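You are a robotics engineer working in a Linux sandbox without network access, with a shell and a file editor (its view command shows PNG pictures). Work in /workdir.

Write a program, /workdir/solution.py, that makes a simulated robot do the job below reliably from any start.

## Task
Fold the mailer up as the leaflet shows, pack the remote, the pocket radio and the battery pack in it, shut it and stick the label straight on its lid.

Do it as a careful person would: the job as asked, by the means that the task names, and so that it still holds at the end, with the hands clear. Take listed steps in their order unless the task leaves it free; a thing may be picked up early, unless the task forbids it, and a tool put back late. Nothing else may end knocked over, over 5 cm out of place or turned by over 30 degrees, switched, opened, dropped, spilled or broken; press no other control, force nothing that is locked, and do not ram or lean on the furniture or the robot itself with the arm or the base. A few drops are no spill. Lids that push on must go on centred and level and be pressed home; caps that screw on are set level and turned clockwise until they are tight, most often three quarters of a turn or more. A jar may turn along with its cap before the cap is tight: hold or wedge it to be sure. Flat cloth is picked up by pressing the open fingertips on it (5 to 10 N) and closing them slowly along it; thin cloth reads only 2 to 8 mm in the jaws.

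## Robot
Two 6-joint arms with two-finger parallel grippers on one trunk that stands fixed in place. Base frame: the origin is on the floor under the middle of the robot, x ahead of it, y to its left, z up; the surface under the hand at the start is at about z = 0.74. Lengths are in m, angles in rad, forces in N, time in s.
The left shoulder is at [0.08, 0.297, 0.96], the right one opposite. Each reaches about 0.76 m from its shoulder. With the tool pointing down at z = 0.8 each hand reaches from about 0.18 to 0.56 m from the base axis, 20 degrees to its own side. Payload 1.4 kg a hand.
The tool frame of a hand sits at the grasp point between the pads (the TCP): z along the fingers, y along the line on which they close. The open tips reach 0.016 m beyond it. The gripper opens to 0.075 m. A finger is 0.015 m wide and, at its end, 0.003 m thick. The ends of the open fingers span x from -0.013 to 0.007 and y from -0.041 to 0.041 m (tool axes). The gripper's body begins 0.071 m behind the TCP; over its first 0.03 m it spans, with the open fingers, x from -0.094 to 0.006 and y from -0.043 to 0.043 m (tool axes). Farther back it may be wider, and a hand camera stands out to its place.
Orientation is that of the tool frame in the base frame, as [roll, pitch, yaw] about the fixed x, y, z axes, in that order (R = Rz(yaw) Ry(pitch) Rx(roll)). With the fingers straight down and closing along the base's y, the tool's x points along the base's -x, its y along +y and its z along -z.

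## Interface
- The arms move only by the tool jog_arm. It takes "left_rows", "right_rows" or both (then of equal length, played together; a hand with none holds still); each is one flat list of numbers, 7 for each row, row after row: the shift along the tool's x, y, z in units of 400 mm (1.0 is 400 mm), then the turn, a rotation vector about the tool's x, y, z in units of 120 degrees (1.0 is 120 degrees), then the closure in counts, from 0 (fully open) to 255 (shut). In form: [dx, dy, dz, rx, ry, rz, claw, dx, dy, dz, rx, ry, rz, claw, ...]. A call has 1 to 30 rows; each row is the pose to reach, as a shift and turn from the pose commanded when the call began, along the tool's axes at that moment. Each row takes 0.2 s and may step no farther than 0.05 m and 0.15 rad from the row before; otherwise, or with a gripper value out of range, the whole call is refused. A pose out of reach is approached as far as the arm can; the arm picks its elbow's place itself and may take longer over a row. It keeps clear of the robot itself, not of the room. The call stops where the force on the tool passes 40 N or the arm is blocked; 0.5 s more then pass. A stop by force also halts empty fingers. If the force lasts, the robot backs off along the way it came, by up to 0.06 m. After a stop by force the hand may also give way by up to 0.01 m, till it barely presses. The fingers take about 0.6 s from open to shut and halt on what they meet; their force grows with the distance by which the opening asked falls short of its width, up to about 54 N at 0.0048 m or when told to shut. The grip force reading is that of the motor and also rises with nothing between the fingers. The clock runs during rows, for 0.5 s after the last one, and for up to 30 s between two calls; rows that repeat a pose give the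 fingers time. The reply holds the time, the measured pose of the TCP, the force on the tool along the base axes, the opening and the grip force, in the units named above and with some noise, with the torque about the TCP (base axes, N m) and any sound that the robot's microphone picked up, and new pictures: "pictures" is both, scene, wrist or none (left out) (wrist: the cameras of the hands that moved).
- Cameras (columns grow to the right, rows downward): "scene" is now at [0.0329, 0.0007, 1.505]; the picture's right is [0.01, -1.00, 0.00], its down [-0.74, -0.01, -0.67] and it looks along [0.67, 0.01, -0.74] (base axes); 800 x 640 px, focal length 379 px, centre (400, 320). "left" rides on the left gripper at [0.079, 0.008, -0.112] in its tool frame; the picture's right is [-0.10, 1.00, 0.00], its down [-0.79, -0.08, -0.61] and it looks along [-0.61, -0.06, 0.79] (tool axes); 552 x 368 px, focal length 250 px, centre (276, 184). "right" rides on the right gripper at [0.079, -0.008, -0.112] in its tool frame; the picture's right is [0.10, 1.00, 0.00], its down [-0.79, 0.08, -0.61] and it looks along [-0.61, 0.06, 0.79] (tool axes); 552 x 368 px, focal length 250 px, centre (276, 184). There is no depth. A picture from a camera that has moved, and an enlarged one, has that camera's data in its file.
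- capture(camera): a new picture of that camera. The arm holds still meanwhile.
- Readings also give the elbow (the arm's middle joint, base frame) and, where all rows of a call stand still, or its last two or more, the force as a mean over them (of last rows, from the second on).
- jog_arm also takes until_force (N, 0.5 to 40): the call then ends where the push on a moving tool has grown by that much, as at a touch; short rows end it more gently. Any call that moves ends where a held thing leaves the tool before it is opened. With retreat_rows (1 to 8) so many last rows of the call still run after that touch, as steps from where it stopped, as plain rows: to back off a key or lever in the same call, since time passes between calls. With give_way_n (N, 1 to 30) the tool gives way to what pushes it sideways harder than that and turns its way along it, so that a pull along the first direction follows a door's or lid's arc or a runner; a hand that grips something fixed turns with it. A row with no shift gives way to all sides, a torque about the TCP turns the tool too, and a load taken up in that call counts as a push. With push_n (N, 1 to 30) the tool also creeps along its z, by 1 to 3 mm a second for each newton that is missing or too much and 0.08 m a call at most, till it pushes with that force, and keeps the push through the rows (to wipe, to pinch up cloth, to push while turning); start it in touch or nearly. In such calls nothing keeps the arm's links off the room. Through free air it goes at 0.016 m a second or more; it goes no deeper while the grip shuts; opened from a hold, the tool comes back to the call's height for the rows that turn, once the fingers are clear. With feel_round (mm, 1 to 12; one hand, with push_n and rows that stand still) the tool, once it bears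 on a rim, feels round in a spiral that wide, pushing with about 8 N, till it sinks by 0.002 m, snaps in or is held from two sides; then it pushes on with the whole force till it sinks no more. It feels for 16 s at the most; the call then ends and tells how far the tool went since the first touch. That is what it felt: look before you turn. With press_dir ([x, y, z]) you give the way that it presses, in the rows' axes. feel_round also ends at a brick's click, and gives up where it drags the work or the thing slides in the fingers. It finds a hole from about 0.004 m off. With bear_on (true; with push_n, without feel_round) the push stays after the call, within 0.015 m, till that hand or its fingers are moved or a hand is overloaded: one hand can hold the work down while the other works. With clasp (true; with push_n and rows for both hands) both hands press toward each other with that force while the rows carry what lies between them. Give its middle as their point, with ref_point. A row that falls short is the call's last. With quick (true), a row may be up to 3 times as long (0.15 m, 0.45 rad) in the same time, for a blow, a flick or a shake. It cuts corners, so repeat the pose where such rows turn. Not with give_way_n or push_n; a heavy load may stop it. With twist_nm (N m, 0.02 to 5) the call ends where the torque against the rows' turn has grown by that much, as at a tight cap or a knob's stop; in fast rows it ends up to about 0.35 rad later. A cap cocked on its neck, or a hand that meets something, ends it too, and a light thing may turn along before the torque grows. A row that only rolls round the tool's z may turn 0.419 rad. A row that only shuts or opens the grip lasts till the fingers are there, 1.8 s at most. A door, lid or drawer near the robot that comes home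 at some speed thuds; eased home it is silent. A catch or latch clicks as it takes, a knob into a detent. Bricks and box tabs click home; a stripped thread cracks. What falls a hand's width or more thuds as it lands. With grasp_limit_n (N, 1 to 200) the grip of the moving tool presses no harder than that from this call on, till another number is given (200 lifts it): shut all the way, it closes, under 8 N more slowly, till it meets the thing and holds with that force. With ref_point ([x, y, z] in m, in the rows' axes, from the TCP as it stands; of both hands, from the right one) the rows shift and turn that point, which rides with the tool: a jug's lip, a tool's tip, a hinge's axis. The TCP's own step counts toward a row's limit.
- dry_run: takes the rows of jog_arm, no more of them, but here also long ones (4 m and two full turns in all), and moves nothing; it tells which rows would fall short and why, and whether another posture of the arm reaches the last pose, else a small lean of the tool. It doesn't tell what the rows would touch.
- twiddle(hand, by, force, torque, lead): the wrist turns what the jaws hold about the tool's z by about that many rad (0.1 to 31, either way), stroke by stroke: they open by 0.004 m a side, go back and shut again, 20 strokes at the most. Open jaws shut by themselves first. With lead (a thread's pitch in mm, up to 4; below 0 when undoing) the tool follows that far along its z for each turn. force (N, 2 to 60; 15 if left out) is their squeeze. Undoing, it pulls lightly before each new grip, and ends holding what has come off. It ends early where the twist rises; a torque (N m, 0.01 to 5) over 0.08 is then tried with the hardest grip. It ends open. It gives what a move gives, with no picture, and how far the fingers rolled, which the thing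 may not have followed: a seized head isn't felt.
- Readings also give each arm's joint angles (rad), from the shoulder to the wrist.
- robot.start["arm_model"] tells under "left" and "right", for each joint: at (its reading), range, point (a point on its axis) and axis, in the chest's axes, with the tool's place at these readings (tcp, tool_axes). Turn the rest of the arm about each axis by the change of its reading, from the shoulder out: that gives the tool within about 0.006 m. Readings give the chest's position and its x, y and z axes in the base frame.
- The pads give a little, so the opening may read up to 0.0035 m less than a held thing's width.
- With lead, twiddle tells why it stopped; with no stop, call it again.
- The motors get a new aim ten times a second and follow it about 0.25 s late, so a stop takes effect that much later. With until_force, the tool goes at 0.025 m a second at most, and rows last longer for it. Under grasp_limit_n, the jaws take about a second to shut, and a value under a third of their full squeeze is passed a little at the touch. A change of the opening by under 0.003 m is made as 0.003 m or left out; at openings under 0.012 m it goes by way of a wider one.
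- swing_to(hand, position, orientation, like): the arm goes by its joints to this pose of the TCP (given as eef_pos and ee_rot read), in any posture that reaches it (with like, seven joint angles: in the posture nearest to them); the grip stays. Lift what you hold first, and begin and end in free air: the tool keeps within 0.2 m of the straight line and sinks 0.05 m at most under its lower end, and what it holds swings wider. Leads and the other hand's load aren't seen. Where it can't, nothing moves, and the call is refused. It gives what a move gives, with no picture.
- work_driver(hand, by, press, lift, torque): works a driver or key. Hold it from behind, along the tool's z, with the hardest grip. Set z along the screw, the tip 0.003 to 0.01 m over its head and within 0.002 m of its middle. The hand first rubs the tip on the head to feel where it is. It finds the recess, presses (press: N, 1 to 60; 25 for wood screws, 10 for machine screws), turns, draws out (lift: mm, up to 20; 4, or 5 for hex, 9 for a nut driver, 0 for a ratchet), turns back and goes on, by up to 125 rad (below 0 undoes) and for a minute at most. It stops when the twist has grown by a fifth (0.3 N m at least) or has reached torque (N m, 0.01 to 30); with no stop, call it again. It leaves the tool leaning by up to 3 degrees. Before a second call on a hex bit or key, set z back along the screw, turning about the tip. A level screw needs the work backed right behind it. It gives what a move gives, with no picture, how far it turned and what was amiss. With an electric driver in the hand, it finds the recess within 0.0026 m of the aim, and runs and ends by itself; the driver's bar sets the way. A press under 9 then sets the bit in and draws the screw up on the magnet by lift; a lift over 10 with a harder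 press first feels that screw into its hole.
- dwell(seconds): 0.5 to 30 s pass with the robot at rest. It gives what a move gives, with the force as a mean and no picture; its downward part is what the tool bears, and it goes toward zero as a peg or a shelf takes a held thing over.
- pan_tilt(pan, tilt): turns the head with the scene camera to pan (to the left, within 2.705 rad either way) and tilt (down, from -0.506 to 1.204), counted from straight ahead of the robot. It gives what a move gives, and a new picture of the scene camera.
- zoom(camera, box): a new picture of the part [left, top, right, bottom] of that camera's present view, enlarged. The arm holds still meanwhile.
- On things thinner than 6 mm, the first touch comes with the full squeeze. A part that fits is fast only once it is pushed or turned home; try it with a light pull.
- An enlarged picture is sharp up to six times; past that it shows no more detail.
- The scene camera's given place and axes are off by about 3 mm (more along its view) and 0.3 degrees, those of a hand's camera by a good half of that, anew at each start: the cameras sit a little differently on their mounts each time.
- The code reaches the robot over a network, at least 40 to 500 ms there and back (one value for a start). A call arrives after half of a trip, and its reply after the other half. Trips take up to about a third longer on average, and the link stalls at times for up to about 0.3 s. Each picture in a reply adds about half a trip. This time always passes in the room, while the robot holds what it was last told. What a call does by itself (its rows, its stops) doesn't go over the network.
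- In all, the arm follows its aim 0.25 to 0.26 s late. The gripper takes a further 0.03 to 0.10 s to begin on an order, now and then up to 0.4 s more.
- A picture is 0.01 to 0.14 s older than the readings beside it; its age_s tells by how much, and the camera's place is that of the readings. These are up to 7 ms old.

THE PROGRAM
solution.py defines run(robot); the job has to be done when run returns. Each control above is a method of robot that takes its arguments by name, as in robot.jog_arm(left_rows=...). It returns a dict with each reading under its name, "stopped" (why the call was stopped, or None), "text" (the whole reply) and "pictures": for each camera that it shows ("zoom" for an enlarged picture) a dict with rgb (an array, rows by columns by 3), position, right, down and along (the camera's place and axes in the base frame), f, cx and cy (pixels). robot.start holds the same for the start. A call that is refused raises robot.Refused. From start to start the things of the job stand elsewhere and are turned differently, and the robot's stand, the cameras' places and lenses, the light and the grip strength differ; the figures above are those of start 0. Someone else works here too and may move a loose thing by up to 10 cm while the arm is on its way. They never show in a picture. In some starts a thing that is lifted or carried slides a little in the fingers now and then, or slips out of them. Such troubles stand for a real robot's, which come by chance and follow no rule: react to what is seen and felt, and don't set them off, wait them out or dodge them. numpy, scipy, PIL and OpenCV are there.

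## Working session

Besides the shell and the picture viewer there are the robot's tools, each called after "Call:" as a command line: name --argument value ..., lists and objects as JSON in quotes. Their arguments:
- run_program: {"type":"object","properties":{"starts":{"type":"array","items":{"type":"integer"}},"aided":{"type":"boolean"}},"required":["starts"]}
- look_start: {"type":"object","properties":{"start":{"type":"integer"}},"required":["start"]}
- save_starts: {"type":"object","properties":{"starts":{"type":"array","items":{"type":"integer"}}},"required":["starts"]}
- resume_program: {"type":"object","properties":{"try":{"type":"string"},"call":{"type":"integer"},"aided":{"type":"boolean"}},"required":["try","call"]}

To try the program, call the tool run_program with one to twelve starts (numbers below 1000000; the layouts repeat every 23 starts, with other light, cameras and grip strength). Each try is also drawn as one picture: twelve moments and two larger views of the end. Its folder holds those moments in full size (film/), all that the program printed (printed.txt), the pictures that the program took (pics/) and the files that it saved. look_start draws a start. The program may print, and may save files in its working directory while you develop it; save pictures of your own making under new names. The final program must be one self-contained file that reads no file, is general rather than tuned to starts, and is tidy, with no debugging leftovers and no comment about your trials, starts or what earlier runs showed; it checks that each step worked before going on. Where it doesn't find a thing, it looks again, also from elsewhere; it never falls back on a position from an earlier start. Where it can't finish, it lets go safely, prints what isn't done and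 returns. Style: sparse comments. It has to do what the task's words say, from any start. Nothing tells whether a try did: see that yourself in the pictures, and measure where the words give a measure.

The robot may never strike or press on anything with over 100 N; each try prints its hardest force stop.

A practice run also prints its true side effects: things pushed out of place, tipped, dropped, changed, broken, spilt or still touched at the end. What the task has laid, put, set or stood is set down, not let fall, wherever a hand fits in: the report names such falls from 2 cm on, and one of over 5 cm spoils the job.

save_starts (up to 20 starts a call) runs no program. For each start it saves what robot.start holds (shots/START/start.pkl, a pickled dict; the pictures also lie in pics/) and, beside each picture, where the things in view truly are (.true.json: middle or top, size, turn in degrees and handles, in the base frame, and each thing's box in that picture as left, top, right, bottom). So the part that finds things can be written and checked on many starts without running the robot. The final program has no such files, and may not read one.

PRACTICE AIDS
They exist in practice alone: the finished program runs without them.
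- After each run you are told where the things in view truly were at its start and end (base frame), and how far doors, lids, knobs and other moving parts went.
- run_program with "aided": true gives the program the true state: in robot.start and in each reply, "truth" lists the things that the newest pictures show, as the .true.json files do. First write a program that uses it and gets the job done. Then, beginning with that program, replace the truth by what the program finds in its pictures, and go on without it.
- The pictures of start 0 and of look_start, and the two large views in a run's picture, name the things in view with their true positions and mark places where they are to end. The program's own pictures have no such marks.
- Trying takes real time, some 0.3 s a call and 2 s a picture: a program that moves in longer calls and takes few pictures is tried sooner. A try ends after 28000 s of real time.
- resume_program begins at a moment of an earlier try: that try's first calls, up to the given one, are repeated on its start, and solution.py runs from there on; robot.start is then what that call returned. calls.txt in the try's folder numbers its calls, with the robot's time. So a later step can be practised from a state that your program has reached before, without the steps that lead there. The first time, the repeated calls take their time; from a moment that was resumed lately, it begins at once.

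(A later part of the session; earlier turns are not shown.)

```bash
cd /workdir; cat src/g_fold.py
```

```text
# ---------------------------------------------------------------- holding the mailer
def side_of(job, arm):
    """The sign of the mailer's x on this arm's side, and the letter of the panels there."""
    return (-1, 'L') if arm is job.left else (1, 'R')


def inward(job, arm, tip, azimuth, tilt, roll=0.0):
    """A pose written for the right hand; the left hand gets its mirror image."""
    if arm is job.left:
        return job.tool((-tip[0], tip[1], tip[2]), 180 - azimuth, tilt, -roll)
    return job.tool(tip, azimuth, tilt, roll)


def by_finger(job, T, gap, toward):
    """Shift a pose so that the open finger on the given side is where the shut tips were."""
    return shifted(T, -np.sign(T[:3, 1] @ job.way(*toward)) * gap / 2 * T[:3, 1])


def hold_down(job, arm, xs, ys, azimuths, avoid, states, claw=SHUT, tilts=(35, 20, 45, 10), rolls=(0, 180, -30, 30, -60, 60, -90, 90), first=None, z=CARD * 1000, force=17):
    """Press the card on the table, clear of the other hand's stroke; that hand goes to `first` meanwhile."""
    def stroke(x, y, *turn):
        return [inward(job, arm, (x, y, z + 2), *turn)] * len(states)
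    option, _ = choose(job, arm, stroke, (xs, ys, azimuths, tilts, rolls), states, gap_for(claw), avoid, 'a place to hold the mailer')
    arm.held = stroke(*option)[0]
    go_both(job, {arm: (shifted(arm.held, 0.025 * UP), claw), **({other(job, arm): first} if first else {})})
    job.bot.move({arm: [shifted(arm.held, h * UP) for h in (0.008, 0.003, -0.001)] + [arm.pressing(arm.held, -f * UP) for f in (2.5, 4, force)]}, speed=0.1)
    say(job, arm, 'hold')


def let_go(job, arm, lift=0.025):
    job.bot.move({arm: [arm.held, shifted(arm.held, lift * UP)]})


def clamp_pose(job, arm, out, z, stands):
    """Once the box stands, the hand stays above what lies in it and off the lid's folds."""
    return inward(job, arm, (52, -64 - out, max(z, 35 + z / 2)), 180, 42) if stands else inward(job, arm, (20, -64 - out, z), 180, 30)


def clamp(job, arm):
    """Take the front wall by its faces, stand it upright and press it on the table."""
    stands = 'front' in job.locked
    out, gap = (0, 0.026) if stands else (33 * cos(job.angles['front']), 0.075)
    go(job, arm, clamp_pose(job, arm, out, 85, stands), claw_for(gap))
    job.bot.move({arm: [clamp_pose(job, arm, out, 14, stands), (clamp_pose(job, arm, out, 11, stands), claw_for(min(gap, 0.045)))]})
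    job.bot.move({arm: (clamp_pose(job, arm, 0, 10, stands), SHUT)}, speed=0.02, rest=6, grasp_limit_n=35)
    say(job, arm, f'clamped {arm.gap}')
    if not 0.0005 < arm.gap < 0.007:
        raise Trouble('the front wall is not in the fingers')
    arm.held, job.holder = shifted(clamp_pose(job, arm, 0, 10, stands), -0.004 * UP), arm
    job.bot.move({arm: arm.pressing(arm.held, -15 * UP)}, speed=0.1)
    job.angles['front'] = 89


def unclamp(job, arm):
    out, gap = (0, 0.026) if 'front' in job.locked else (0.008, 0.075)
    job.bot.move({arm: shifted(arm.held, 0.005 * UP)})
    job.bot.grip({arm: claw_for(gap)}, grasp_limit_n=200)
    job.holder = None
    job.bot.move({arm: [shifted(arm.held, job.way(0, -out, z)) for z in (0.014, 0.088 - job.tip_of(arm)[2] / 1000)]})


def hold_with(job, arm):
    """Have this hand, or none, hold the mailer."""
    if job.holder is arm:
        return
    job.free_view()
    if job.holder:
        unclamp(job, job.holder)
        job.free_view()
        job.look()
    if arm:
        clamp(job, arm)
        job.look()


def carry(job, arm, goal):
    """A hand takes the box to a new place and presses it down there."""
    for _ in range(3):
        if near_to(job.B, goal, 0.015, 3.5):
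            return
        hold_with(job, arm)
        job.free_view()
        step = goal @ inv(job.B)
        way = [shifted(T, 0.008 * UP) for T in (arm.held, step @ arm.held)]
        arm.held, job.B = step @ arm.held, goal
        job.bot.move({arm: way + [arm.held]}, speed=0.1)
        if arm.gap < 0.0005:
            raise Trouble('the mailer slipped out of the fingers')
        job.bot.move({arm: arm.pressing(arm.held, -14 * UP)}, speed=0.1)
        say(job, arm, 'carried')
        job.look()


# ---------------------------------------------------------------- folding
def front_edge(angle):
    return vec(-64 - 65.3 * cos(angle), 65.3 * sin(angle))


def by_corner(job, T, gap, corner, lean):
    """Lean a pose sideways, and shift it so that the corner of its nearer finger is at the given place."""
    R = rot(job.way(0, rad(lean), 0)) @ T[:3, :3]
    return pose(R, job.at(*corner) - R @ vec(0.0065, -np.sign(R[:, 1] @ job.way(0, 1, 0)) * gap / 2, TIP))


def front_pad(job, arm, angle, tilt, x, lean):
    """One open finger lies against the front wall's edge, its tip reaching under the wall."""
    s, slope = side_of(job, arm)[0], min(tilt, 90 - angle)
    y, z = front_edge(angle) + 14 * vec(sin(slope), -cos(slope))
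    return by_corner(job, inward(job, arm, (0, 0, 0), 90, tilt, -90), 0.075, (s * x, y, max(z, 5)), s * lean)


def front_push(job, arm, angle, *option):
    """The aim that drives the wall on; while the edge rides on the pad it is also pushed toward its crease."""
    along, across = np.interp(angle, (10, 25, 60, 140), (1, 7, 7, 5)), np.interp(angle, (10, 18, 35, 55), (2, 5, 5, 0))
    force = job.way(0, along * sin(angle) + across * cos(angle), along * cos(angle) - across * sin(angle))
    return arm.pressing(front_pad(job, arm, angle, *option), force, job.at(side_of(job, arm)[0] * option[1], *front_edge(angle)))


def crease_front(job):
    """One finger presses the base while the other draws the front wall's edge up."""
    bot, arm = job.bot, job.right

    def pinch(x, y, z, tilt):
        return by_corner(job, job.tool((0, 0, 0), 90, tilt, -90), arm.gap, (x, y, z), 22)

    def near_pad():
        return apply(inv(job.B) @ arm.now, [0.0065, -np.sign(arm.now[:3, 1] @ job.way(0, 1, 0)) * arm.gap / 2, TIP]) * 1000

    def follow_pad():
        job.B = shifted(job.B, job.way(0, near_pad()[1] - edge, 0) / 1000)

    def turned(angle):
        return hinge(job.at(0, -64, 1.5), job.way(-1, 0, 0), rad(angle)) @ pinch(x, edge, 0, 3)

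    def lifted(angle):
        return arm.pressing(turned(angle), job.way(0, 2, -20), job.at(x, -60, 3))
    edge = front_edge(job.angles.get('front', 0))[0]
    go(job, job.left, rest_pose(job.left))
    go(job, arm, pinch(30, -137, 35, 8), OPEN)
    bot.move({arm: pinch(30, -137, 6, 8)})
    bot.settle({arm: pinch(30, -137, 6, 8)}, 0.002, 1)
    bot.move({arm: arm.pressing(pinch(30, -137, 0, 8), -1.5 * UP, job.at(30, -137, 0))}, speed=0.04, rest=1)
    say(job, arm, f'down {near_pad()}')
    for ahead in (3, 8, 13, 18):
        bot.move({arm: arm.pressing(pinch(38 + ahead, edge + ahead, 0, 8), job.way(1.5, 1.5, -1.5), job.at(41, edge, 0))}, speed=0.04)
        say(job, arm, f'touch {near_pad()}')
        if near_pad()[1] > edge + 1.5:
            break
    follow_pad()
    x = near_pad()[0]
    early = (0, -2, 2, -4, 1)[job.tries]
    bot.move({arm: [arm.pressing(pinch(x, edge, 0, 3), job.way(0, 0.5, -4)), lifted(early - 2)]}, speed=0.08)
    say(job, arm, f'pressed {near_pad()}')
    for angle, gap in ((-2, 0.0715), (0, 0.068), (1.5, 0.0645), (3.5, 0.061)):
        bot.move({arm: (lifted(early + angle), claw_for(gap))}, grasp_limit_n=28, rest=1)
        say(job, arm, f'squeezed {arm.gap} {bot.reply["right_gripper_force"]} {near_pad()}')
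    follow_pad()
    last = next(a for a in range(48, 0, -2) if arm.slack(arm.joints_for(turned(a), arm.q, -0.3)[0]) > 0.12)
    for part in ((8, 14, 21), (28, 35), ((35 + last) / 2, last)):
        bot.move({arm: [(lifted(a), claw_for(0.057)) for a in part]}, speed=0.07, heed_slips=True)
        say(job, arm, f'lifted {arm.gap} {bot.reply["right_gripper_force"]} {near_pad()}')
        if bot.reply['stopped'] or arm.gap < 0.058:
            break
    bot.wait(4)
    say(job, arm, f'waited {arm.gap}')
    bot.move({arm: (shifted(arm.now, 0.002 * UP), claw_for(0.057))})
    bot.grip({arm: OPEN}, grasp_limit_n=200)
    bot.move({arm: [shifted(arm.aim, job.way(0, -0.012, 0.015)), pinch(x, -150, 70, 0)]})
    job.look(front=26)


def need_front_crease(job):
    if job.angles['front'] < 12:
        crease_front(job)
    if job.angles['front'] < 9:
        raise Trouble('the front wall lies flat')


def behind_back(x, angle, r, out=0):
    """A point on the outer face of the back wall and lid, r from the crease."""
    return x, 64 + r * cos(angle) + out * sin(angle), r * sin(angle) - out * cos(angle)


def raise_back(job):
    """The right hand rocks the blank on its front crease; the left gets under the lid's wing and lifts."""
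    bot, left, right = job.bot, job.left, job.right

    def pad(angle, azimuth, twist, x=-120):
        return by_finger(job, job.tool(behind_back(x, angle, 150), azimuth, 60 + min(angle, 30) / 4, twist * angle - 90), 0.075, (0, 0, -1))
    need_front_crease(job)
    low = np.clip(job.angles['front'] / 3, 5, 11)
    arc = (low, 20, 35, 60, 80, 95)
    option, swept = choose(job, left, lambda *o: [pad(a, *o) for a in arc] + [shifted(pad(low, *o, -175), 0.02 * UP), pad(32, *o, -185)],
                           ((25, 30, 20, 35, 42), (0.4, 0.3, 0.5, 0.2, 0)), [{'back': a + 9} for a in arc], 0.075, name='the lid')
    right.held = job.tool((30, -110, 5), 90, 0, -90)
    go_both(job, {left: (shifted(pad(low, *option, -175), 0.02 * UP), OPEN), right: (shifted(right.held, 0.05 * UP), SHUT)})
    bot.move({right: [shifted(right.held, 0.007 * UP), right.pressing(right.held, -6 * UP)]}, speed=0.1)
    say(job, right, 'seesaw')
    bot.move({left: [pad(low, *option, -175), pad(low, *option)]})
    let_go(job, right, 0.06)
    say(job, left, 'under')
    hold_down(job, right, (0, 20, 40), (25, 18), (160, 140, 180, 120), swept, [{'back': a + 5} for a in arc])
    bot.move({left: [left.pressing(pad(a, *option), job.way(1, 0, 0) + 3 * job.normal('back', back=a)) for a in (18, 30, 45, 60, 75, 85, 95)]}, speed=0.1)
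    say(job, left, 'lifted')
    bot.wait(3)
    bot.move({left: [pad(a, *option) for a in (75, 60, 45, 35)] + [pad(32, *option, -185)]})
    let_go(job, right)
    job.angles['wingL'] += 8
    job.look(back=48)


def overfold_back(job):
    """Draw the lid over by its far end, where that takes little force; slide down to the back wall and press that till its crease has set."""
    bot, left, right = job.bot, job.left, job.right
    start = job.angles['back'] - 12
    slopes = np.maximum((start, start + 22, 82, 105, 135, 128, 128), start + 12 * np.arange(7).clip(0, 3))

    def at(k, *values):
        return np.interp(k, range(7), values)

    def radius(k):
        return at(k, 140, 150, 205, 210, 200, 130, 56)

    def tip(k, turn, tilt, roll, angle=None):
        point = behind_back(at(k, -120, -112, -66, -62, -55, -40, -25), angle or at(k, *slopes), radius(k), 3)
        return job.tool(point, at(k, 22, 15, 0, -8, -15, -20, -25) + turn, at(k, 58, 58, tilt, tilt - 4, tilt - 12, 38, 30), at(k, -90, -90, *[roll] * 5))

    def press(k, force, angle=None, drag=0.0):
        slope = angle or at(k, *slopes)
        return tip(k, *option, angle), force * (job.normal('back', back=slope) + drag * job.normal('back', back=slope + 90))

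    def reached():
        _, y, z = job.tip_of(left) - vec(0, 64, 1.5)
        return np.hypot(y, z), 180 - np.degrees(np.arctan2(z, -y) - np.arcsin(4 / max(np.hypot(y, z), 20)))
    ks, after = np.arange(0, 6.1, 0.5), ((6, 153), (6, 140), (5.5, 125), (4.8, 110), (3.6, 95), (2.6, 82))
    states = [{'back': max(start + 12, at(k, *slopes) + 3)} for k in ks] + [{'back': min(angle + 6, 153)} for _, angle in after]
    option, swept = choose(job, left, lambda *o: [tip(k, *o) for k in ks] + [tip(k, *o, angle) for k, angle in after],
                           ((0, 8, -8, 16, -16), (58, 50, 65), (-90, -60, -120, -30)), states, name='the lid')
    hold_down(job, right, (205, 195), (10, -10), (180, 165, 195, 150), swept, states[:-5], OPEN, (35, 20, 10, 42), (0, 180),
              first=(shifted(tip(0, *option), job.way(-0.05, 0, 0)), SHUT))
    bot.move({left: [left.pressing(*press(k, min(k, 2))) for k in ks[:9]]}, speed=0.12)
    say(job, left, f'over {reached()}')
    for k in (4.4, 4.85, 5.2, 5.5, 5.7, 5.9, 6, 6, 6, 6):
        bot.steer({left: press(k, 450 / radius(k), drag=0.6)}, speed=0.08)
        say(job, left, f'slide {radius(k):.0f} {_f(reached())} trim {_f(left.trim * 1e3)}')
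        if k == 6 and reached()[0] < 61:
            break
    for angle in (140, 150, 156, 156, 156, 156):
        bot.steer({left: press(6, 9, angle)}, 0.6, speed=0.05, rest=5 * (angle > 150))
        say(job, left, f'pressed {_f(reached())} trim {_f(left.trim * 1e3)}')
    bot.move({left: [tip(k, *option, angle) for k, angle in after[1:]]})
    let_go(job, right)
    job.look(back=92, bearL=-30, bearR=-30, lid=0, front=job.angles['front'])
    if job.angles['front'] < 38:
        raise_front(job, left, 1)


def raise_front(job, arm, passes):
    """One open finger gets under the creased front wall and pushes it over."""
    bot, holder = job.bot, other(job, arm)
    need_front_crease(job)
    for last, ys, gap in ((86, (-8, 0), 0.075), (140, (25, 32), 0.045))[:passes]:
        arc = np.linspace(job.angles['front'] - 6, last, 6)
        states = [{'front': a + 3} for a in arc]
        option, swept = choose(job, arm, lambda *o: [front_pad(job, arm, a, *o) for a in arc], ((20, 15, 10, 25), (35, 20, 50), (20, 12)), states, 0.075, name='the front wall')
        hold_down(job, holder, (30, 50, 70), ys, (180,), swept, states, claw_for(gap), (35, 28, 42, 20), (0, 180),
                  first=(shifted(front_pad(job, arm, arc[0], *option), job.way(0, -0.015, 0.003)), OPEN))
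        bot.move({arm: front_pad(job, arm, arc[0], *option), holder: holder.pressing(holder.held, job.way(0, -3, -17))})
        bot.move({arm: [front_push(job, arm, a, *option) for a in np.linspace(arc[0], last, 11)[1:]]}, speed=0.1)
        say(job, arm, f'front {last}')
        bot.wait(4)
        bot.move({arm: [front_pad(job, arm, a, *option) for a in np.linspace(last - 10, 0.55 * last - 18, 5)]})
        let_go(job, holder)
        job.look(front=0.55 * last)


def fold_ear(job, arm, kind):
    s, letter = side_of(job, arm)
    ear, t = kind + letter, -1 if kind == 'fear' else 1

    def tip(angle, first, last, tilt, roll):
        point = job.on(ear, s * 145, t * 90, -4, **{ear: angle}) * [s, 1, 1]
        return inward(job, arm, point, 180 + t * np.interp(angle, (0, 150), (first, last)), tilt, roll)
    first = min(job.angles.get(ear, 0), 0) - 25
    arc, holder = np.linspace(first, 145, 15), other(job, arm)
    option, _ = choose(job, arm, lambda *o: [tip(a, *o) for a in arc], ((40, 25, 10, -5), (-20, -35, 0, -50), (45, 35, 55, 63), (90, 45, 0, 135, 180)),
                       [{ear: max(a, first + 25)} for a in arc], 0, holder.balls(holder.q, 0), 'an ear')
    go(job, arm, tip(first, *option), SHUT)
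    job.bot.move({arm: [arm.pressing(tip(a, *option), (3.5 - a / 100) * job.normal(ear, **{ear: a})) for a in np.linspace(first + 30, 148 + 4 * t, 10)]}, speed=0.12)
    say(job, arm, ear)
    job.bot.wait(5)
    job.bot.move({arm: [tip(a, *option) for a in (135, 120, 100, 80, 60, 45)]})
    job.look(**{ear: 80})


def lean_back(job, arm, panel, angle, force):
    """Push the lid away from the robot, out of the hands' way; `panel` is the one whose crease gives."""
    holder, first = other(job, arm), job.angles.get(panel, 0) + 7

    def tip(a, azimuth, tilt, roll):
        return inward(job, arm, job.on('lid', 70, 225, 6, **{panel: a}), azimuth, tilt, roll)
    arc = np.linspace(first, angle, 4)
    option, _ = choose(job, arm, lambda *o: [tip(a, *o) for a in arc], ((115, 100, 130), (55, 45, 65), (90, 0, -90, 45)),
                       [{panel: a - 3} for a in arc], 0, holder.balls(holder.q, 0), 'the lid')
    go(job, arm, tip(first, *option), SHUT)
    job.bot.move({arm: [arm.pressing(tip(a, *option), -force * job.normal('lid', **{panel: a})) for a in arc[1:]]}, speed=0.1, rest=int(3 * force))
    say(job, arm, 'leant')
    job.bot.move({arm: [tip(a, *option) for a in arc[-2::-1]]})
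    job.look(**{panel: 0.45 * angle + 0.55 * (first - 7)})


def stand_up(job, arm, panel, angle, rests_at, seconds):
    """Push the lid forward from behind; `panel` is the one whose crease gives."""
    holder, first = other(job, arm), job.angles[panel] - 10

    def tip(a, azimuth, tilt, roll, x=75):
        return inward(job, arm, job.on('lid', x, 214, -3, **{panel: a}), azimuth, tilt, roll)
    option, _ = choose(job, arm, lambda *o: [tip(first, *o, 170), tip(first, *o), tip(angle, *o)], ((180, 195, 165), (50, 40, 60), (90, 45, 0)),
                       [{}, {}, {panel: angle + 4}], 0, holder.balls(holder.q, 0), 'the lid')
    go(job, arm, tip(first, *option, 170), SHUT)
    job.bot.move({arm: [tip(a, *option) for a in np.linspace(first, angle, 4)]}, speed=0.1, rest=5 * seconds)
    say(job, arm, 'upright')
    job.bot.move({arm: [tip(first, *option), tip(first, *option, 170)]}, speed=0.1)
    job.look(**{panel: rests_at})


def side_pose(job, arm, tip, tilt, gap, y, lean):
    """The hand leans toward the robot, clear of the lid; `tip` is the inner fingertip."""
    T = inward(job, arm, (tip[0], y, tip[2]), 180, tilt, 90)
    T = hinge(apply(T, [0, 0, TIP]), job.way(1, 0, 0), rad(lean)) @ T
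    return by_finger(job, T, gap, (-side_of(job, arm)[0], 0, 0))


def on_side(job, outer, rolled, r):
    """A point on the outer face of the side, r beyond the top of the outer wall."""
    return job.on('innerR' if r > 0 else 'outerR', 168 + r, 0, -3, outerR=outer, topR=min(rolled, 90), innerR=max(rolled - 90, 0))


def side_push(job, arm, outer, rolled, r, tilt, gap, force, place):
    """A row in which the inner fingertip pushes on the side; from the level position on it pushes straight down."""
    slope = outer + (min(rolled, 180 - outer) if r > 0 else 0)
    push = force * job.way(-side_of(job, arm)[0] * sin(slope), 0, cos(slope))
    return arm.pressing(side_pose(job, arm, on_side(job, outer, rolled, r), tilt, gap, *place), push), claw_for(gap)


def side_place(job, arm, steps, state):
    letter, holder = side_of(job, arm)[1], other(job, arm)
    return choose(job, arm, lambda *place: [side_pose(job, arm, tip, tilt, gap, *place) for tip, tilt, gap in steps], ((-15, -25, -35), (12, 20, 28)),
                  [state] * len(steps), max(s[2] for s in steps), holder.balls(holder.q, 0), 'the side', [n + letter for n in ('outer', 'top', 'inner', 'fear', 'bear')])[0]


def crease_side(job, arm):
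    """The clamp tips the box so that a finger gets under the side; the finger lifts the outer wall and folds its top over."""
    bot, holder = job.bot, other(job, arm)
    s, letter = side_of(job, arm)
    lift = [(a, 0, -18, 58 - a / 4, 0, 6) for a in (17, 25, 37, 45, 62, 70, 82, 90)]
    fold = [(90, 5, 15, 35, 0, 5), (90, 10, 38, 32, 0, 5), (90, 35, 38, 25, 0, 5), (90, 60, 38, 20, 0, 5), (80, 85, 38, 20, 0, 5), (74, 98, 38, 20, 0, 5)]
    place = side_place(job, arm, [((245, 0, 10), 58, 0)] + [(on_side(job, *p[:3]), *p[3:5]) for p in lift[::7] + fold[1::2]], {})

    def under(x, z):
        return side_pose(job, arm, (x, 0, z), 58, 0, *place)
    go(job, arm, under(260, 16), SHUT)
    bot.move({holder: [holder.held, hinge(job.at(-s * job.half_width(-s), 0, 0), job.way(0, -s, 0), np.arctan(58 / (238 + job.half_width(-s)))) @ holder.held]})
    say(job, holder, 'tilted')
    bot.move({arm: [under(245, 10), under(210, 10)]}, speed=0.08)
    bot.move({holder: [holder.held, holder.pressing(holder.held, -15 * UP)]}, speed=0.1)
    bot.move({arm: [arm.pressing(under(x, 10), job.way(-3 * s, 0, 3)) for x in (185, 165, 148)] + [side_push(job, arm, *p, place) for p in lift]}, speed=0.09)
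    say(job, arm, 'outer up')
    for p in fold:
        bot.move({arm: side_push(job, arm, *p, place)}, speed=0.06)
        say(job, arm, f'fold {p}')
    bot.wait(4)
    say(job, arm, 'held')
    bot.move({arm: [side_pose(job, arm, on_side(job, outer, rolled, 42), 35, 0, *place) for outer, rolled in ((60, 100), (54, 80), (48, 60), (42, 50))]})
    job.look(**{'outer' + letter: 50, 'top' + letter: 60, 'inner' + letter: 10})


def latch_side(job, arm):
    """The open fingers straddle the side, roll the inner wall down and squeeze its tabs into the slots."""
    bot = job.bot
    s, letter = side_of(job, arm)
    if s * job.on('inner' + letter, s * 238, 0, 0)[0] > 138 and job.on('wing' + letter, s * 148, 185, 3)[1] < 63:
        # The rising side would catch on the rim of the lid's wing.
        twist_wing(job, arm, -36)
        job.look(**{'wing' + letter: -16})
    outer, rolled = job.angles['outer' + letter], job.angles['top' + letter] + job.angles['inner' + letter]
    level = max(rolled, 90)
    steps = [(outer - 8, rolled - 12, 42, 45, 0.06, 0), (outer + 5, rolled, 42, 42, 0.06, 2), (72, (rolled + level) / 2, 42, 30, 0.06, 3), (88, level, 42, 12, 0.056, 4),
             (90, level + 8, 40, 0, 0.054, 6), (90, 118, 42, 0, 0.052, 8), (90, 135, 42, 0, 0.042, 10)]
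    place = side_place(job, arm, [(on_side(job, *p[:3]), *p[3:5]) for p in steps[::2]], {'back': 90})
    go(job, arm, *side_push(job, arm, *steps[0], place))
    for p in steps[1:]:
        bot.move({arm: side_push(job, arm, *p, place)}, speed=0.06)
        say(job, arm, f'roll {p}')
    holder = other(job, arm)

    def squeeze(gap, z, force):
        T = side_pose(job, arm, (104.7 - 1000 * gap, 0, z), 0, gap, *place)
        bot.move({arm: (arm.pressing(T, -force * UP), claw_for(gap)), holder: holder.pressing(holder.held, -8 * UP)}, speed=0.04, rest=2)
        say(job, arm, f'gap {gap} {arm.gap} {bot.reply[arm.hand + "_gripper_force"]}')
    bot.clicks = 0
    for gap in (0.033, 0.026, 0.019):
        squeeze(gap, 20, 4)
    for _ in range(2):
        for gap, z, force in ((0.014, 20, 2), (0.0105, 16, 5), (0.0105, 5, 8)):
            squeeze(gap, z, force)
        bot.wait(1)
        if bot.clicks:
            break
    bot.move({arm: (side_pose(job, arm, (87, 0, 12), 0, 0.026, *place), claw_for(0.026))}, speed=0.05)
    bot.move({arm: side_pose(job, arm, (87, 0, 95), 0, 0.026, *place)})
    shut, sprung = ({n + letter: a for n, a in zip(('outer', 'top', 'inner'), angles)} for angles in ((90, 85, 95), (52, 35, 30)))
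    job.look(failed=None if bot.clicks else sprung, back=90, **shut)
    if job.angles['outer' + letter] > 84:
        shut.update({'fear' + letter: 90, 'bear' + letter: 90})
        job.angles.update(shut, front=90, back=90)
        job.locked.update(shut, ['front', 'back'] * bool(job.locked))
        for y in (-10, -30):
            if bot.clicks < 2:
                press_wall_top(job, arm, y)


def press_wall_top(job, arm, y):
    """Shut fingertips press a side wall down, so that its tabs go home."""
    holder = other(job, arm)

    def top(tilt, roll, z=68):
        return inward(job, arm, (101, y, z), 180, tilt, roll)
    option, _ = choose(job, arm, lambda *o: [top(*o)], ((5, 15, 25), (0, 180, 45, 135, 90)), avoid=holder.balls(holder.q, 0), name='the top of a wall')
    go(job, arm, top(*option, 88), SHUT)
    job.bot.move({arm: [top(*option), arm.pressing(top(*option, 66), -16 * UP)]}, speed=0.06, rest=4)
    say(job, arm, 'top pressed')
    job.bot.move({arm: [top(*option), top(*option, 95)]})


def by_faces(job, panel, state, point, direction, flip, back=0):
    """The pose that holds a panel at `point`, the fingers lying in its plane along `direction` (degrees, flat blank)."""
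    along = vec(cos(direction), sin(direction), 0)
    T = tool_at(vec(*point, 1.5) / 1000 - back * along, along, flip * np.cross(UP, along))
    return panel_frames(job.B, {**job.angles, **state})[panel] @ T
```

```bash
cd /workdir; cat src/a_core.py src/b_model.py src/c_robot.py
```

```text
import numpy as np
import cv2
from scipy.optimize import least_squares
from scipy.spatial.transform import Rotation

HANDS = ('left', 'right')
UP = np.array([0.0, 0.0, 1.0])
rad = np.radians


def vec(*a):
    return np.array(a, float)


def sin(degrees):
    return np.sin(rad(degrees))


def cos(degrees):
    return np.cos(rad(degrees))


def unit(v):
    v = np.asarray(v, float)
    return v / np.linalg.norm(v)


def rot(v):
    return cv2.Rodrigues(np.asarray(v, float))[0]


def rotvec(R):
    return Rotation.from_matrix(R).as_rotvec()


def pose(R=np.eye(3), p=(0, 0, 0)):
    T = np.eye(4)
    T[:3, :3], T[:3, 3] = R, p
    return T


def inv(T):
    return pose(T[:3, :3].T, -T[:3, :3].T @ T[:3, 3])


def apply(T, P):
    return np.asarray(P, float) @ T[:3, :3].T + T[:3, 3]


def hinge(point, axis, angle):
    R = rot(np.asarray(axis, float) * angle)
    return pose(R, point - R @ point)


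def blend(A, B, t):
    R = rot(rotvec(B[:3, :3] @ A[:3, :3].T) * t) @ A[:3, :3]
    return pose(R, A[:3, 3] + (B[:3, 3] - A[:3, 3]) * t)


def apart(A, B):
    return np.linalg.norm(A[:3, 3] - B[:3, 3]), np.linalg.norm(rotvec(A[:3, :3].T @ B[:3, :3]))


def near_to(A, B, distance, degrees):
    return max(np.divide(apart(A, B), (distance, rad(degrees)))) < 1


def wrap(a, period=2 * np.pi):
    return (a + period / 2) % period - period / 2


def read_pose(reply, hand):
    return pose(Rotation.from_euler('xyz', reply[hand + '_ee_rot']).as_matrix(), reply[hand + '_eef_pos'])


class Chain:
    """Kinematics of one arm, in the base frame."""
    JOINTS = [0, 1, 3, 4, 5, 6]

    def __init__(self, start, hand):
        m = start['arm_model'][hand]
        chest = pose(np.array(start['chest axes']).T, start['chest position'])
        pick = lambda key: np.array(m[key], float)[self.JOINTS]
        self.at, self.range = pick('at'), pick('range')
        self.point = apply(chest, pick('point'))
        self.axis = np.array([unit(chest[:3, :3] @ a) for a in pick('axis')])
        self.tool = chest @ pose(Rotation.from_matrix(np.array(m['tool_axes']).T).as_matrix(), m['tcp'])

    def links(self, q):
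        """How far each link has moved from where it was at the start; q may be a stack of postures."""
        twist = np.zeros((6, 4, 4))
        twist[:, :3, :3] = np.cross(np.eye(3), self.axis[:, None])
        twist[:, :3, 3] = np.cross(self.point, self.axis)
        d = (q - self.at)[..., None, None]
        T = np.eye(4) + np.sin(d) * twist + (1 - np.cos(d)) * (twist @ twist)
        for k in range(1, 6):
            T[..., k, :, :] = T[..., k - 1, :, :] @ T[..., k, :, :]
        return T

    def frames(self, q):
        T = self.links(q)
        points = (T[..., :3, :3] @ self.point[..., None])[..., 0] + T[..., :3, 3]
        return T[..., 5, :, :] @ self.tool, points, (T[..., :3, :3] @ self.axis[..., None])[..., 0]

    def solve(self, goal, q, margin=0.0, offset=0.0):
        lo, hi = self.range[:, 0] + margin + offset, self.range[:, 1] - margin + offset
        shape, goal = goal.shape[:-2], goal.reshape(-1, 4, 4)
        q = np.clip(np.broadcast_to(q, shape + (6,)), lo, hi).reshape(-1, 6)
        miss, open_ = np.zeros(len(q)), np.arange(len(q))
        for _ in range(30):
            T, points, axes = self.frames(q[open_])
            e = np.c_[goal[open_, :3, 3] - T[:, :3, 3], 0.2 * rotvec(goal[open_, :3, :3] @ T[:, :3, :3].transpose(0, 2, 1))]
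            miss[open_] = np.linalg.norm(e, axis=1)
            J = np.concatenate([np.cross(axes, T[:, None, :3, 3] - points), 0.2 * axes], 2)
            step = np.linalg.solve(J @ J.transpose(0, 2, 1) + 2e-5 * np.eye(6), J @ e[..., None])[..., 0]
            q[open_] = np.clip(q[open_] + step * 0.4 / np.maximum(np.abs(step).max(1, keepdims=True), 0.4), lo, hi)
            open_ = open_[miss[open_] > 1e-4]
            if not len(open_):
                break
        return q.reshape(shape + (6,)), miss.reshape(shape)


# ---------------------------------------------------------------- the mailer
CARD = 0.003


def mirrored(half):
    return half + [(-x, y) for x, y in half[::-1]]


def make_panels():
    """name: (parent, point on the crease, axis, outline), in the flat blank's frame (lid toward +y)."""
    notch = [(10.2 * np.cos(a), -129.3 + 10.2 * np.sin(a)) for a in rad([75, 45, 20, 0])]
    round_ = [(65.5 + 22 * np.cos(a), 291 + 22 * np.sin(a)) for a in rad([0, 22, 45, 68, 90])]
    ear = [(100, 67.5), (157, 67.5), (160.4, 71), (160.4, 110.8), (134, 124.8), (100, 127.2)]
    wing = [(92.3, 131.4), (104.7, 134), (117.8, 142), (130, 155), (140, 170), (148, 184.5), (148, 227), (92.3, 246.7)]
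    table = {
        'base': (None, (0, 0), (1, 0), mirrored([(103.2, -64), (103.2, 64)])),
        'front': ('base', (0, -64), (-1, 0), mirrored(notch + [(100, -129.3), (100, -64)])),
        'back': ('base', (0, 64), (1, 0), mirrored([(100, 64), (100, 129.2)])),
        'lid': ('back', (0, 129.2), (1, 0), mirrored([(92.3, 129.2), (92.3, 253.3)])),
        'flap': ('lid', (0, 253.3), (1, 0), mirrored([(87.5, 253.3)] + round_))}
    for side, s in (('L', -1), ('R', 1)):
        for name, parent, x, outline in (
                ('fear', 'front', 100, [(x, -y) for x, y in ear[::-1]]),
                ('bear', 'back', 100, ear),
                ('wing', 'lid', 92.3, wing),
                ('outer', 'base', 103.2, [(103.2, -65.5), (168.2, -65.5), (168.2, 65.5), (103.2, 65.5)]),
                ('top', 'outer' + side, 168.2, [(168.2, -61.5), (175, -61.4), (175, 61.4), (168.2, 61.5)]),
                ('inner', 'top' + side, 175, [(175, -61.4), (238.6, -58.5), (238.6, 58.5), (175, 61.4)])):
            table[name + side] = (parent, (s * x, 0), (0, -s), [(s * a, b) for a, b in outline[::s]])
    return {n: (p, vec(*c, 500 * CARD) / 1000, vec(*a, 0), np.array(o) / 1000) for n, (p, c, a, o) in table.items()}


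PANELS = make_panels()


def panel_frames(B, angles):
    F = {}
    for name, (parent, point, axis, _) in PANELS.items():
        F[name] = B if parent is None else F[parent] @ hinge(point, axis, rad(angles.get(name, 0.0)))
    return F


def inside(poly, P):
    a, b = poly, np.roll(poly, -1, 0)
    x, y = P[:, :1], P[:, 1:2]
    with np.errstate(divide='ignore', invalid='ignore'):
        cross = ((a[:, 1] > y) != (b[:, 1] > y)) & (x < a[:, 0] + (y - a[:, 1]) * (b[:, 0] - a[:, 0]) / (b[:, 1] - a[:, 1]))
    return cross.sum(1) % 2 == 1


def make_rims(step=0.005):
    """Per panel: points along its outline, their outward normals, and whether the rim is a cut edge."""
    rims = {}
    for name, (_, _, _, poly) in PANELS.items():
        P, N = [], []
        for a, b in zip(poly, np.roll(poly, -1, 0)):
            n = max(1, int(np.linalg.norm(b - a) / step))
            P += [a + (b - a) * (i + 0.5) / n for i in range(n)]
            N += [unit([b[1] - a[1], a[0] - b[0]])] * n
        P, N = np.array(P), np.array(N)
        cut = ~np.any([inside(o[3], P + 0.001 * N) for o in PANELS.values()], 0)
        rims[name] = (np.c_[P, np.zeros(len(P))], np.c_[N, np.zeros(len(P))], cut)
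    return rims


RIMS = make_rims()


class View:
    """A picture and its camera."""

    def __init__(self, pic, T=None):
        self.rgb, self.f, self.c = pic['rgb'], pic['f'], vec(pic['cx'] - 0.5, pic['cy'] - 0.5)
        R = Rotation.from_matrix(np.array([pic['right'], pic['down'], pic['along']]).T).as_matrix()
        self.T = pose(R, pic['position']) if T is None else T
        self.h, self.w = self.rgb.shape[:2]

    def project(self, P, T=None):
        Q = apply(inv(self.T if T is None else T), P)
        return Q[..., :2] / np.maximum(Q[..., 2:], 0.01) * self.f + self.c

    def on_plane(self, uv, z):
        uv = np.asarray(uv, float)
        d = np.concatenate([(uv - self.c) / self.f, np.ones(uv.shape[:-1] + (1,))], -1) @ self.T[:3, :3].T
        return self.T[:3, 3] + d * (z - self.T[2, 3]) / d[..., 2:]

    def sample(self, image, uv):
        uv = uv.astype(np.float32)
        return cv2.remap(image, uv[..., 0], uv[..., 1], cv2.INTER_LINEAR, borderMode=cv2.BORDER_REPLICATE)


def panel_blocks(B, angles, skip=()):
    """Thin blocks that cover the panels; a wing takes two."""
    blocks = []
    for name, T in panel_frames(B, angles).items():
        if name in skip:
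            continue
        outline = PANELS[name][3]
        wing = name.startswith('wing')
        for part in (outline[abs(outline[:, 0]) < 0.12], outline[outline[:, 1] > 0.16]) if wing else [outline]:
            blocks.append((T @ pose(p=(*(part.max(0) + part.min(0)) / 2, CARD / 2)), vec(*np.ptp(part, axis=0) / 2, CARD / 2)))
    return blocks


# ---------------------------------------------------------------- the robot
TABLE = 0.74
TIP = 0.016
OPEN, SHUT = 0, 255
STIFFNESS = vec(80, 80, 80, 15, 10, 10)
LAG = vec(2.8, 6.0, 5.0, 2.6, 3.6, 3.8) / 1000


class Trouble(Exception):
    pass


def claw_for(gap):
    return float(np.clip(255 * (1 - gap / 0.075), 0, 255))


def gap_for(claw):
    return 0.075 * (1 - claw / SHUT)


def tool_at(tip, along, x_hint):
    """Tool pose with the shut fingertips at tip, the fingers along `along` and the camera toward x_hint."""
    z = unit(along)
    x = unit(x_hint - z * (z @ x_hint))
    return pose(np.array([x, np.cross(z, x), z]).T, tip - TIP * z)


def heading(azimuth, tilt):
    """Unit vector that leans from straight down by tilt toward azimuth (degrees)."""
    a, t = rad(azimuth), rad(tilt)
    return vec(np.sin(t) * np.cos(a), np.sin(t) * np.sin(a), -np.cos(t))


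def shifted(T, d):
    return pose(T[:3, :3], T[:3, 3] + d)


def touching(T, normal):
    """Back a pose off a face, so that a corner of the shut fingertips is on it rather than their middle."""
    return shifted(T, -normal * (abs(normal @ T[:3, :2]) @ vec(0.0065, 0.0025)))


def hand_hulls(gap):
    """Convex pieces of the gripper, in the tool frame."""
    def slabs(*cuts):
        return np.array([(x, y, z) for z, xs, ys in cuts for x in xs for y in ys]) / 1000
    h, out = 500 * gap, []
    for s in (-1, 1):
        cuts = [(15, (-6, 6.5), (s * h, s * (h + 2.5))), (-15, (-35, 7), (s * h, s * (h + 8))),
                (-58, (-78, 7), (s * (h + 3), s * (h + 27))), (-76, (-94, 7), (s * (h + 3), s * (h + 27)))]
        out += [slabs(*cuts[:2]), slabs(*cuts[1:])]
    return out + [slabs((-68, (-94, 7), (-45, 45)), (-98, (-94, 7), (-45, 45))),
                  slabs((-98, (-92, -15), (-29, 29)), (-160, (-73, -15), (-29, 29))),
                  slabs((-117, (-15, 75), (-12, 12)), (-127, (-15, 75), (-12, 12))),
                  slabs((-104, (72, 100), (-20, 20)), (-136, (72, 100), (-20, 20)))]


# Balls that cover an arm stretched ahead: link, x, z, radius (mm).
STRETCHED = vec(0, 0, np.pi / 2, 0, np.pi / 2, 0)
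ARM_BALLS = np.array([(2, 80, 1224, 55), (2, 135, 1275, 40), (2, 190, 1284, 36), (2, 245, 1284, 36), (2, 295, 1284, 38),
                      (2, 338, 1277, 47), (3, 366, 1313, 35), (3, 399, 1345, 42), (4, 408, 1284, 36), (5, 445, 1284, 32)])


FINGER_BALLS = [(x, y, z, r, room) for xs, y, z, r, room in (
    ((-3, 3.5), 1.5, 12, 3.5, -99), ((-13, 3), 2.5, 2, 4, -99), ((-26, -12, 2.5), 4, -12, 5, -3), ((-39, -20, 0), 7, -28, 7.5, 0),
    ((-55, -30, -4), 12, -47, 11, 4), ((-76, -42, -6), 15, -66, 13, 8)) for x in xs]
BODY_BALLS = ([(x, y, -83, 16, 8) for x in (-80, -55, -31, -7) for y in (-31, 31)] + [(-44, 0, -120, 30, 8)]
              + [(x, 0, -120, r, 8) for x, r in ((5, 13), (30, 12), (55, 12), (86, 22))])
# The clearance that each ball should have while the fingertips work.
ROOM = np.array([12] * len(ARM_BALLS) + [b[4] for b in BODY_BALLS + 2 * FINGER_BALLS]) / 1000


def hand_balls(gap):
    fingers = [(x, s * (500 * gap + y), z, r) for s in (-1, 1) for x, y, z, r, _ in FINGER_BALLS]
    return np.array([b[:4] for b in BODY_BALLS] + fingers) / 1000


def balls_at(T, points, radius):
    return np.c_[apply(T, points), np.broadcast_to(radius, len(points))]


def gap_to_balls(A, B):
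    """For each ball of A, the gap to the nearest ball of B."""
    B = B.reshape(-1, 4)
    d = (A[..., :3] ** 2).sum(-1)[..., None] + (B[:, :3] ** 2).sum(1) - 2 * A[..., :3] @ B[:, :3].T
    return (np.sqrt(np.maximum(d, 0)) - B[:, 3]).min(-1) - A[..., 3]


def gap_to_blocks(A, blocks):
    """For each ball, the gap to the nearest block; a block is (pose, half sizes)."""
    gap = np.full(A.shape[:-1], np.inf)
    for T, half in blocks:
        d = abs((A[..., :3] - T[:3, 3]) @ T[:3, :3]) - half
        gap = np.minimum(gap, np.sqrt((np.maximum(d, 0) ** 2).sum(-1)) + np.minimum(d.max(-1), 0))
    return gap - A[..., 3]


# The table and the robot's own stand.
FIXED = [(pose(p=middle), vec(1, 1, 1)) for middle in ((0.5, 0, TABLE - 1), (0.175 - 1, 0, 0.872 - 1))]


class Arm:
    """One arm, with a model of how its true pose differs from its readings."""

    def __init__(self, start, hand):
        self.hand, self.side = hand, 1 if hand == 'left' else -1
        self.chain = Chain(start, hand)
        self.error = np.zeros(12)
        self.q = self.chain.at
        self.order = read_pose(start, hand)
        self.lead = np.zeros(6)
        self.claw = claw_for(start[hand + '_finger_gap'])
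        self.mount = inv(self.order) @ View(start['pictures'][hand]).T
        self.camera, self.sights, self.fingertips, self.table = self.mount, [], [], None
        self.load, self.trim = np.zeros((0, 4)), np.zeros(3)
        self.read(start)
        self.aim_q = self.q

    def read(self, reply):
        seed = np.array(reply[self.hand + '_joint angles'])[Chain.JOINTS]
        self.q = self.chain.solve(read_pose(reply, self.hand), seed, -0.1)[0]
        self.gap, self.force = reply[self.hand + '_finger_gap'], np.array(reply[self.hand + '_wrist_force'])

    def stand(self, e):
        return pose(rot(e[:3]), e[3:6] + self.chain.point[0] - rot(e[:3]) @ self.chain.point[0])

    def true(self, q, e=None):
        e = self.error if e is None else e
        return self.stand(e) @ self.chain.frames(q + e[6:12])[0]

    def joints_for(self, T, seed, margin=0.02):
        off = self.error[6:12]
        q, miss = self.chain.solve(inv(self.stand(self.error)) @ T, seed + off, margin, off)
        return q - off, miss

    def jacobian(self, q, point):
        _, points, axes = self.chain.frames(q + self.error[6:])
        return np.cross(axes, point - points).T

    def pressing(self, T, force, point=None):
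        """The aim with which the soft joints hold the tool at T while it exerts this force."""
        q = self.joints_for(T, self.aim_q)[0]
        give = self.jacobian(q, apply(T, [0, 0, TIP]) if point is None else point).T @ force / STIFFNESS
        # An aim too far from the hand would count as a blocked arm.
        give /= max(1, *np.divide(apart(self.true(q), self.true(q + give)), (0.105, 0.32)))
        return self.true(np.clip(q + give, self.chain.range[:, 0] + 0.025, self.chain.range[:, 1] - 0.025))

    def trimmed(self, T, force):
        """The same, with as much of the trim as is in reach."""
        aims = np.array([shifted(self.pressing(T, force), share * self.trim) for share in (1, 0.7, 0.4, 0)])
        q, miss = self.joints_for(aims, self.aim_q)
        return aims[np.argmax((miss < 0.001) & (q[:, 2] > 0.3) | [False, False, False, True])]

    def balls(self, q, gap):
        """Middles and radii of balls that cover the arm and hand."""
        home, hand = self.chain.links(STRETCHED), np.vstack([hand_balls(gap), self.load])
        P = np.vstack([[apply(inv(home[k]), vec(x, 300 * self.side, z) / 1000) for k, x, z, _ in ARM_BALLS], apply(self.chain.tool, hand[:, :3])])
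        T = (self.stand(self.error) @ self.chain.links(q + self.error[6:]))[..., np.r_[ARM_BALLS[:, 0], [5] * len(hand)], :3, :]
        out = np.empty(T.shape[:-2] + (4,))
        out[..., :3], out[..., 3] = np.einsum('...ij,...j', T, np.c_[P, np.ones(len(P))]), np.r_[ARM_BALLS[:, 3] / 1000, hand[:, 3]]
        return out

    def slack(self, q):
        """How far the nearest joint is from its limit; a nearly straight elbow counts as a limit."""
        return np.minimum(q - self.chain.range[:, 0] - [0, 0, 0.35, 0, 0, 0], self.chain.range[:, 1] - q).min(-1)

    @property
    def now(self):
        return self.true(self.q)

    @property
    def aim(self):
        return self.true(self.aim_q)

    @property
    def tip(self):
        return apply(self.now, [0, 0, TIP])

    def calibrate(self):
        """Fit the error model, and the camera's place on the hand, to the camera poses seen so far."""
        spread = np.r_[[0.015] * 3, [0.015] * 3, 0.008, 0.008, 0.008, 0.08, 0.008, 0.08]

        def misfit(x):
            camera = self.mount @ pose(rot(x[12:15]), x[15:])
            out = [x[:12] / spread, x[12:15] / 0.003, x[15:] / 0.002]
            for point, ray in self.fingertips:
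                seen = apply(inv(camera), point)
                out.append((seen[:2] / seen[2] - ray) / 0.002)
            for q, T, W in self.sights:
                D = inv(T) @ self.true(q, x) @ camera
                out.append(W @ np.r_[rotvec(D[:3, :3]), D[:3, 3]])
            return np.concatenate(out)
        fit = least_squares(misfit, np.r_[self.error, np.zeros(6)], loss='soft_l1', f_scale=2.0)
        self.error = fit.x[:12]
        self.camera = self.mount @ pose(rot(fit.x[12:15]), fit.x[15:])
        return fit.fun[18 + 2 * len(self.fingertips):].reshape(-1, 6)


class Robot:
    def __init__(self, robot):
        self.robot, self.calls = robot, 0
        self.left, self.right = (Arm(robot.start, h) for h in HANDS)
        self.arms = (self.left, self.right)
        self.head_fix, self.table = np.eye(4), None
        self.head = View(robot.start['pictures']['scene'])
        self.clicks, self.moved, self.aims = 0, (), {}

    def call(self, name, **args):
        self.calls += 1
        self.reply = getattr(self.robot, name)(**args)
        self.odd(name)
        self.clicks += sum(line.count('click') for line in self.reply['text'].split('\n') if line.startswith('heard'))
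        if 'left_eef_pos' in self.reply:
            for arm in self.arms:
                arm.read(self.reply)
        return self.reply

    def odd(self, name):
        lines = [l for l in self.reply['text'].split('\n') if l and not l.startswith(('clock', 'left_', 'right_', 'chest', 'head pan', 'left joints', 'right joints', 'stops so far', 'taken', 'hardest press')) and 'cx and cy' not in l]
        if lines:
            print('  !', self.calls, name, lines)

    def swing(self, arm, q):
        P = arm.chain.frames(q)[0]
        self.call('swing_to', hand=arm.hand, position=P[:3, 3].tolist(), orientation=Rotation.from_matrix(P[:3, :3]).as_euler('xyz').tolist(),
                  like=np.insert(q, 2, 0).tolist())
        arm.aim_q, arm.order, arm.lead = q, P, np.zeros(6)

    def turn_head(self, target):
        d = target - self.head.T[:3, 3]
        tilt = min(1.2, np.arctan2(-d[2], np.hypot(d[0], d[1])))
        self.head = View(self.call('pan_tilt', pan=float(np.arctan2(d[1], d[0])), tilt=float(tilt))['pictures']['scene'])
        return self.head

    def overview(self, points=None, margin=0.1):
        """A picture of the head camera, enlarged round the given points."""
        if points is None:
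            view = View(self.call('capture', camera='scene')['pictures']['scene'])
        else:
            uv = self.head.project(points, self.head_fix @ self.head.T)
            middle, size = (uv.max(0) + uv.min(0)) / 2, np.ptp(uv, axis=0) * (1 + 2 * margin)
            half = np.clip(max(size[0] / 10, size[1] / 8), 13.4, 79) * vec(5, 4)
            middle = np.clip(middle, half, vec(self.head.w, self.head.h) - half)
            view = View(self.call('zoom', camera='scene', box=[int(round(b)) for b in np.r_[middle - half, middle + half]])['pictures']['zoom'])
        view.T, view.table = self.head_fix @ self.head.T, self.table
        return view

    def hand_view(self, arm, reply=None):
        reply = reply or self.call('capture', camera=arm.hand)
        view = View(reply['pictures'][arm.hand], arm.now @ arm.camera)
        view.table = arm.table
        return view

    def play(self, plans, pictures='none', heed_slips=False, **options):
        """Run rows given per arm as lists of (joint angles, claw)."""
        count, self.moved = max(len(p) for p in plans.values()), tuple(a.hand for a in plans)
        size = -(-count // -(-count // 30))
        for first in range(0, count, size):
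            args = {}
            for arm, plan in plans.items():
                rows, origin = [], inv(arm.order)
                for i in range(first, min(count, first + size)):
                    q, arm.claw = plan[min(i, len(plan) - 1)]
                    arm.lead = np.clip(arm.lead + (q - arm.aim_q) / 0.004, -1, 1)
                    arm.aim_q, arm.order = q, arm.chain.frames(q + LAG * arm.lead)[0]
                    D = origin @ arm.order
                    rows += [*(D[:3, 3] / 0.4), *(rotvec(D[:3, :3]) / rad(120)), arm.claw]
                args[arm.hand + '_rows'] = [float(r) for r in rows]
            reply = self.call('jog_arm', pictures=pictures if first + size >= count else 'none', **args, **options)
            if reply['stopped']:
                aims = {a: [(a.aim_q, a.claw)] for a in self.arms}
                for arm in self.arms:
                    arm.aim_q, arm.order, arm.lead = arm.q, arm.chain.frames(arm.q)[0], np.zeros(6)
                if 'held thing left' not in reply['stopped']:
                    self.aims = {a.hand: aim for a, aim in aims.items() if a not in plans}
                    raise Trouble('a hand met something')
                if heed_slips:
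                    return reply
                row = first + int(reply['stopped'].split()[3])
                rest = {a: p[min(row, len(p) - 1):] for a, p in plans.items()}
                self.glide({**aims, **{a: p[:1] for a, p in rest.items()}})
                return self.play(rest, pictures, **options)
            short = [a for a in plans if a.hand + ' hand out of reach' in reply['text']]
            for arm in short:
                self.swing(arm, arm.q)
            if short:
                break
        return reply

    def move(self, ways, speed=0.15, rest=0, **options):
        """Move along straight pieces. ways: per arm a list of poses, or of (pose, claw); the lists run in step."""
        ways = {a: [w if isinstance(w, tuple) else (w, None) for w in (way if isinstance(way, list) else [way])]
                for a, way in ways.items()}
        plans = {a: [(a.aim_q, a.claw)] for a in ways}
        for k in range(max(len(w) for w in ways.values())):
            legs, n = {}, 1
            for arm, way in ways.items():
                q, claw = plans[arm][-1]
                here = arm.true(q)
                goal, new = way[k] if k < len(way) else (here, None)
                d, a = apart(here, goal)
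                n = max(n, int(np.ceil(max(d / (0.2 * speed), a / min(0.11, 1.3 * speed)) - 1e-6)))
                legs[arm] = here, goal, claw, claw if new is None else new
            for arm, (here, goal, claw, new) in legs.items():
                for i in range(1, n + 1):
                    q, miss = arm.joints_for(blend(here, goal, i / n), plans[arm][-1][0])
                    self.note_miss(arm, miss, k)
                    plans[arm].append((q, claw + (new - claw) * i / n))
        return self.play({a: p[1:] + [p[-1]] * rest for a, p in plans.items()}, **options)

    def note_miss(self, arm, miss, k):
        if miss > 0.008:
            raise Trouble(f'a pose is out of the {arm.hand} arm\'s reach ({k}, {miss:.3f})')

    def glide(self, routes, **options):
        """Move by the joints. routes: per arm a list of (posture, claw)."""
        plans = {}
        for arm, route in routes.items():
            plan = [(arm.aim_q, arm.claw)]
            for goal, claw in route:
                n = max(1, int(abs(claw - plan[-1][1]) / 80))
                while True:
                    Q = np.linspace(plan[-1][0], goal, n + 1)
                    T = arm.true(Q)
                    worst = max(max(np.divide(apart(A, B), (0.04, 0.12))) for A, B in zip(T, T[1:]))
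                    if worst <= 1:
                        break
                    n = max(n + 1, int(n * worst))
                plan += list(zip(Q, np.linspace(plan[-1][1], claw, n + 1)))[1:]
            plans[arm] = plan[1:]
        return self.play(plans, **options)

    def travel(self, goals, **options):
        """Move by the joints, through free air."""
        routes = {}
        for arm, goal in goals.items():
            goal, claw = goal if isinstance(goal, tuple) else (goal, arm.claw)
            q, miss = arm.joints_for(goal, arm.chain.at)
            self.note_miss(arm, miss, -1)
            routes[arm] = [(q, claw)]
        return self.glide(routes, **options)

    def wait(self, seconds):
        self.call('dwell', seconds=seconds)

    def grip(self, claws, **options):
        return self.play({a: [(a.aim_q, c)] for a, c in claws.items()}, **options)

    def steer(self, goals, gain=0.8, others=None, **options):
        """Move hands to their (pose, force); what the fingertips then lack is added to their next aims. The gain may be a matrix."""
        self.move({**{a: a.trimmed(T, force) for a, (T, force) in goals.items()}, **(others or {})}, **options)
        for arm, (T, _) in goals.items():
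            arm.trim = np.clip(arm.trim + np.dot(gain, apply(T, [0, 0, TIP]) - arm.tip), -0.025, 0.025)

    def settle(self, goals, within=0.001, tries=3):
        """Trim the aim until the hands are at their goals."""
        for _ in range(tries):
            ways = {}
            for arm, goal in goals.items():
                e = apply(goal, [0, 0, TIP]) - arm.tip
                if np.linalg.norm(e) > within:
                    ways[arm] = shifted(arm.aim, 0.7 * e * min(1, 0.01 / np.linalg.norm(e)))
            if not ways:
                return
            self.move(ways)
```

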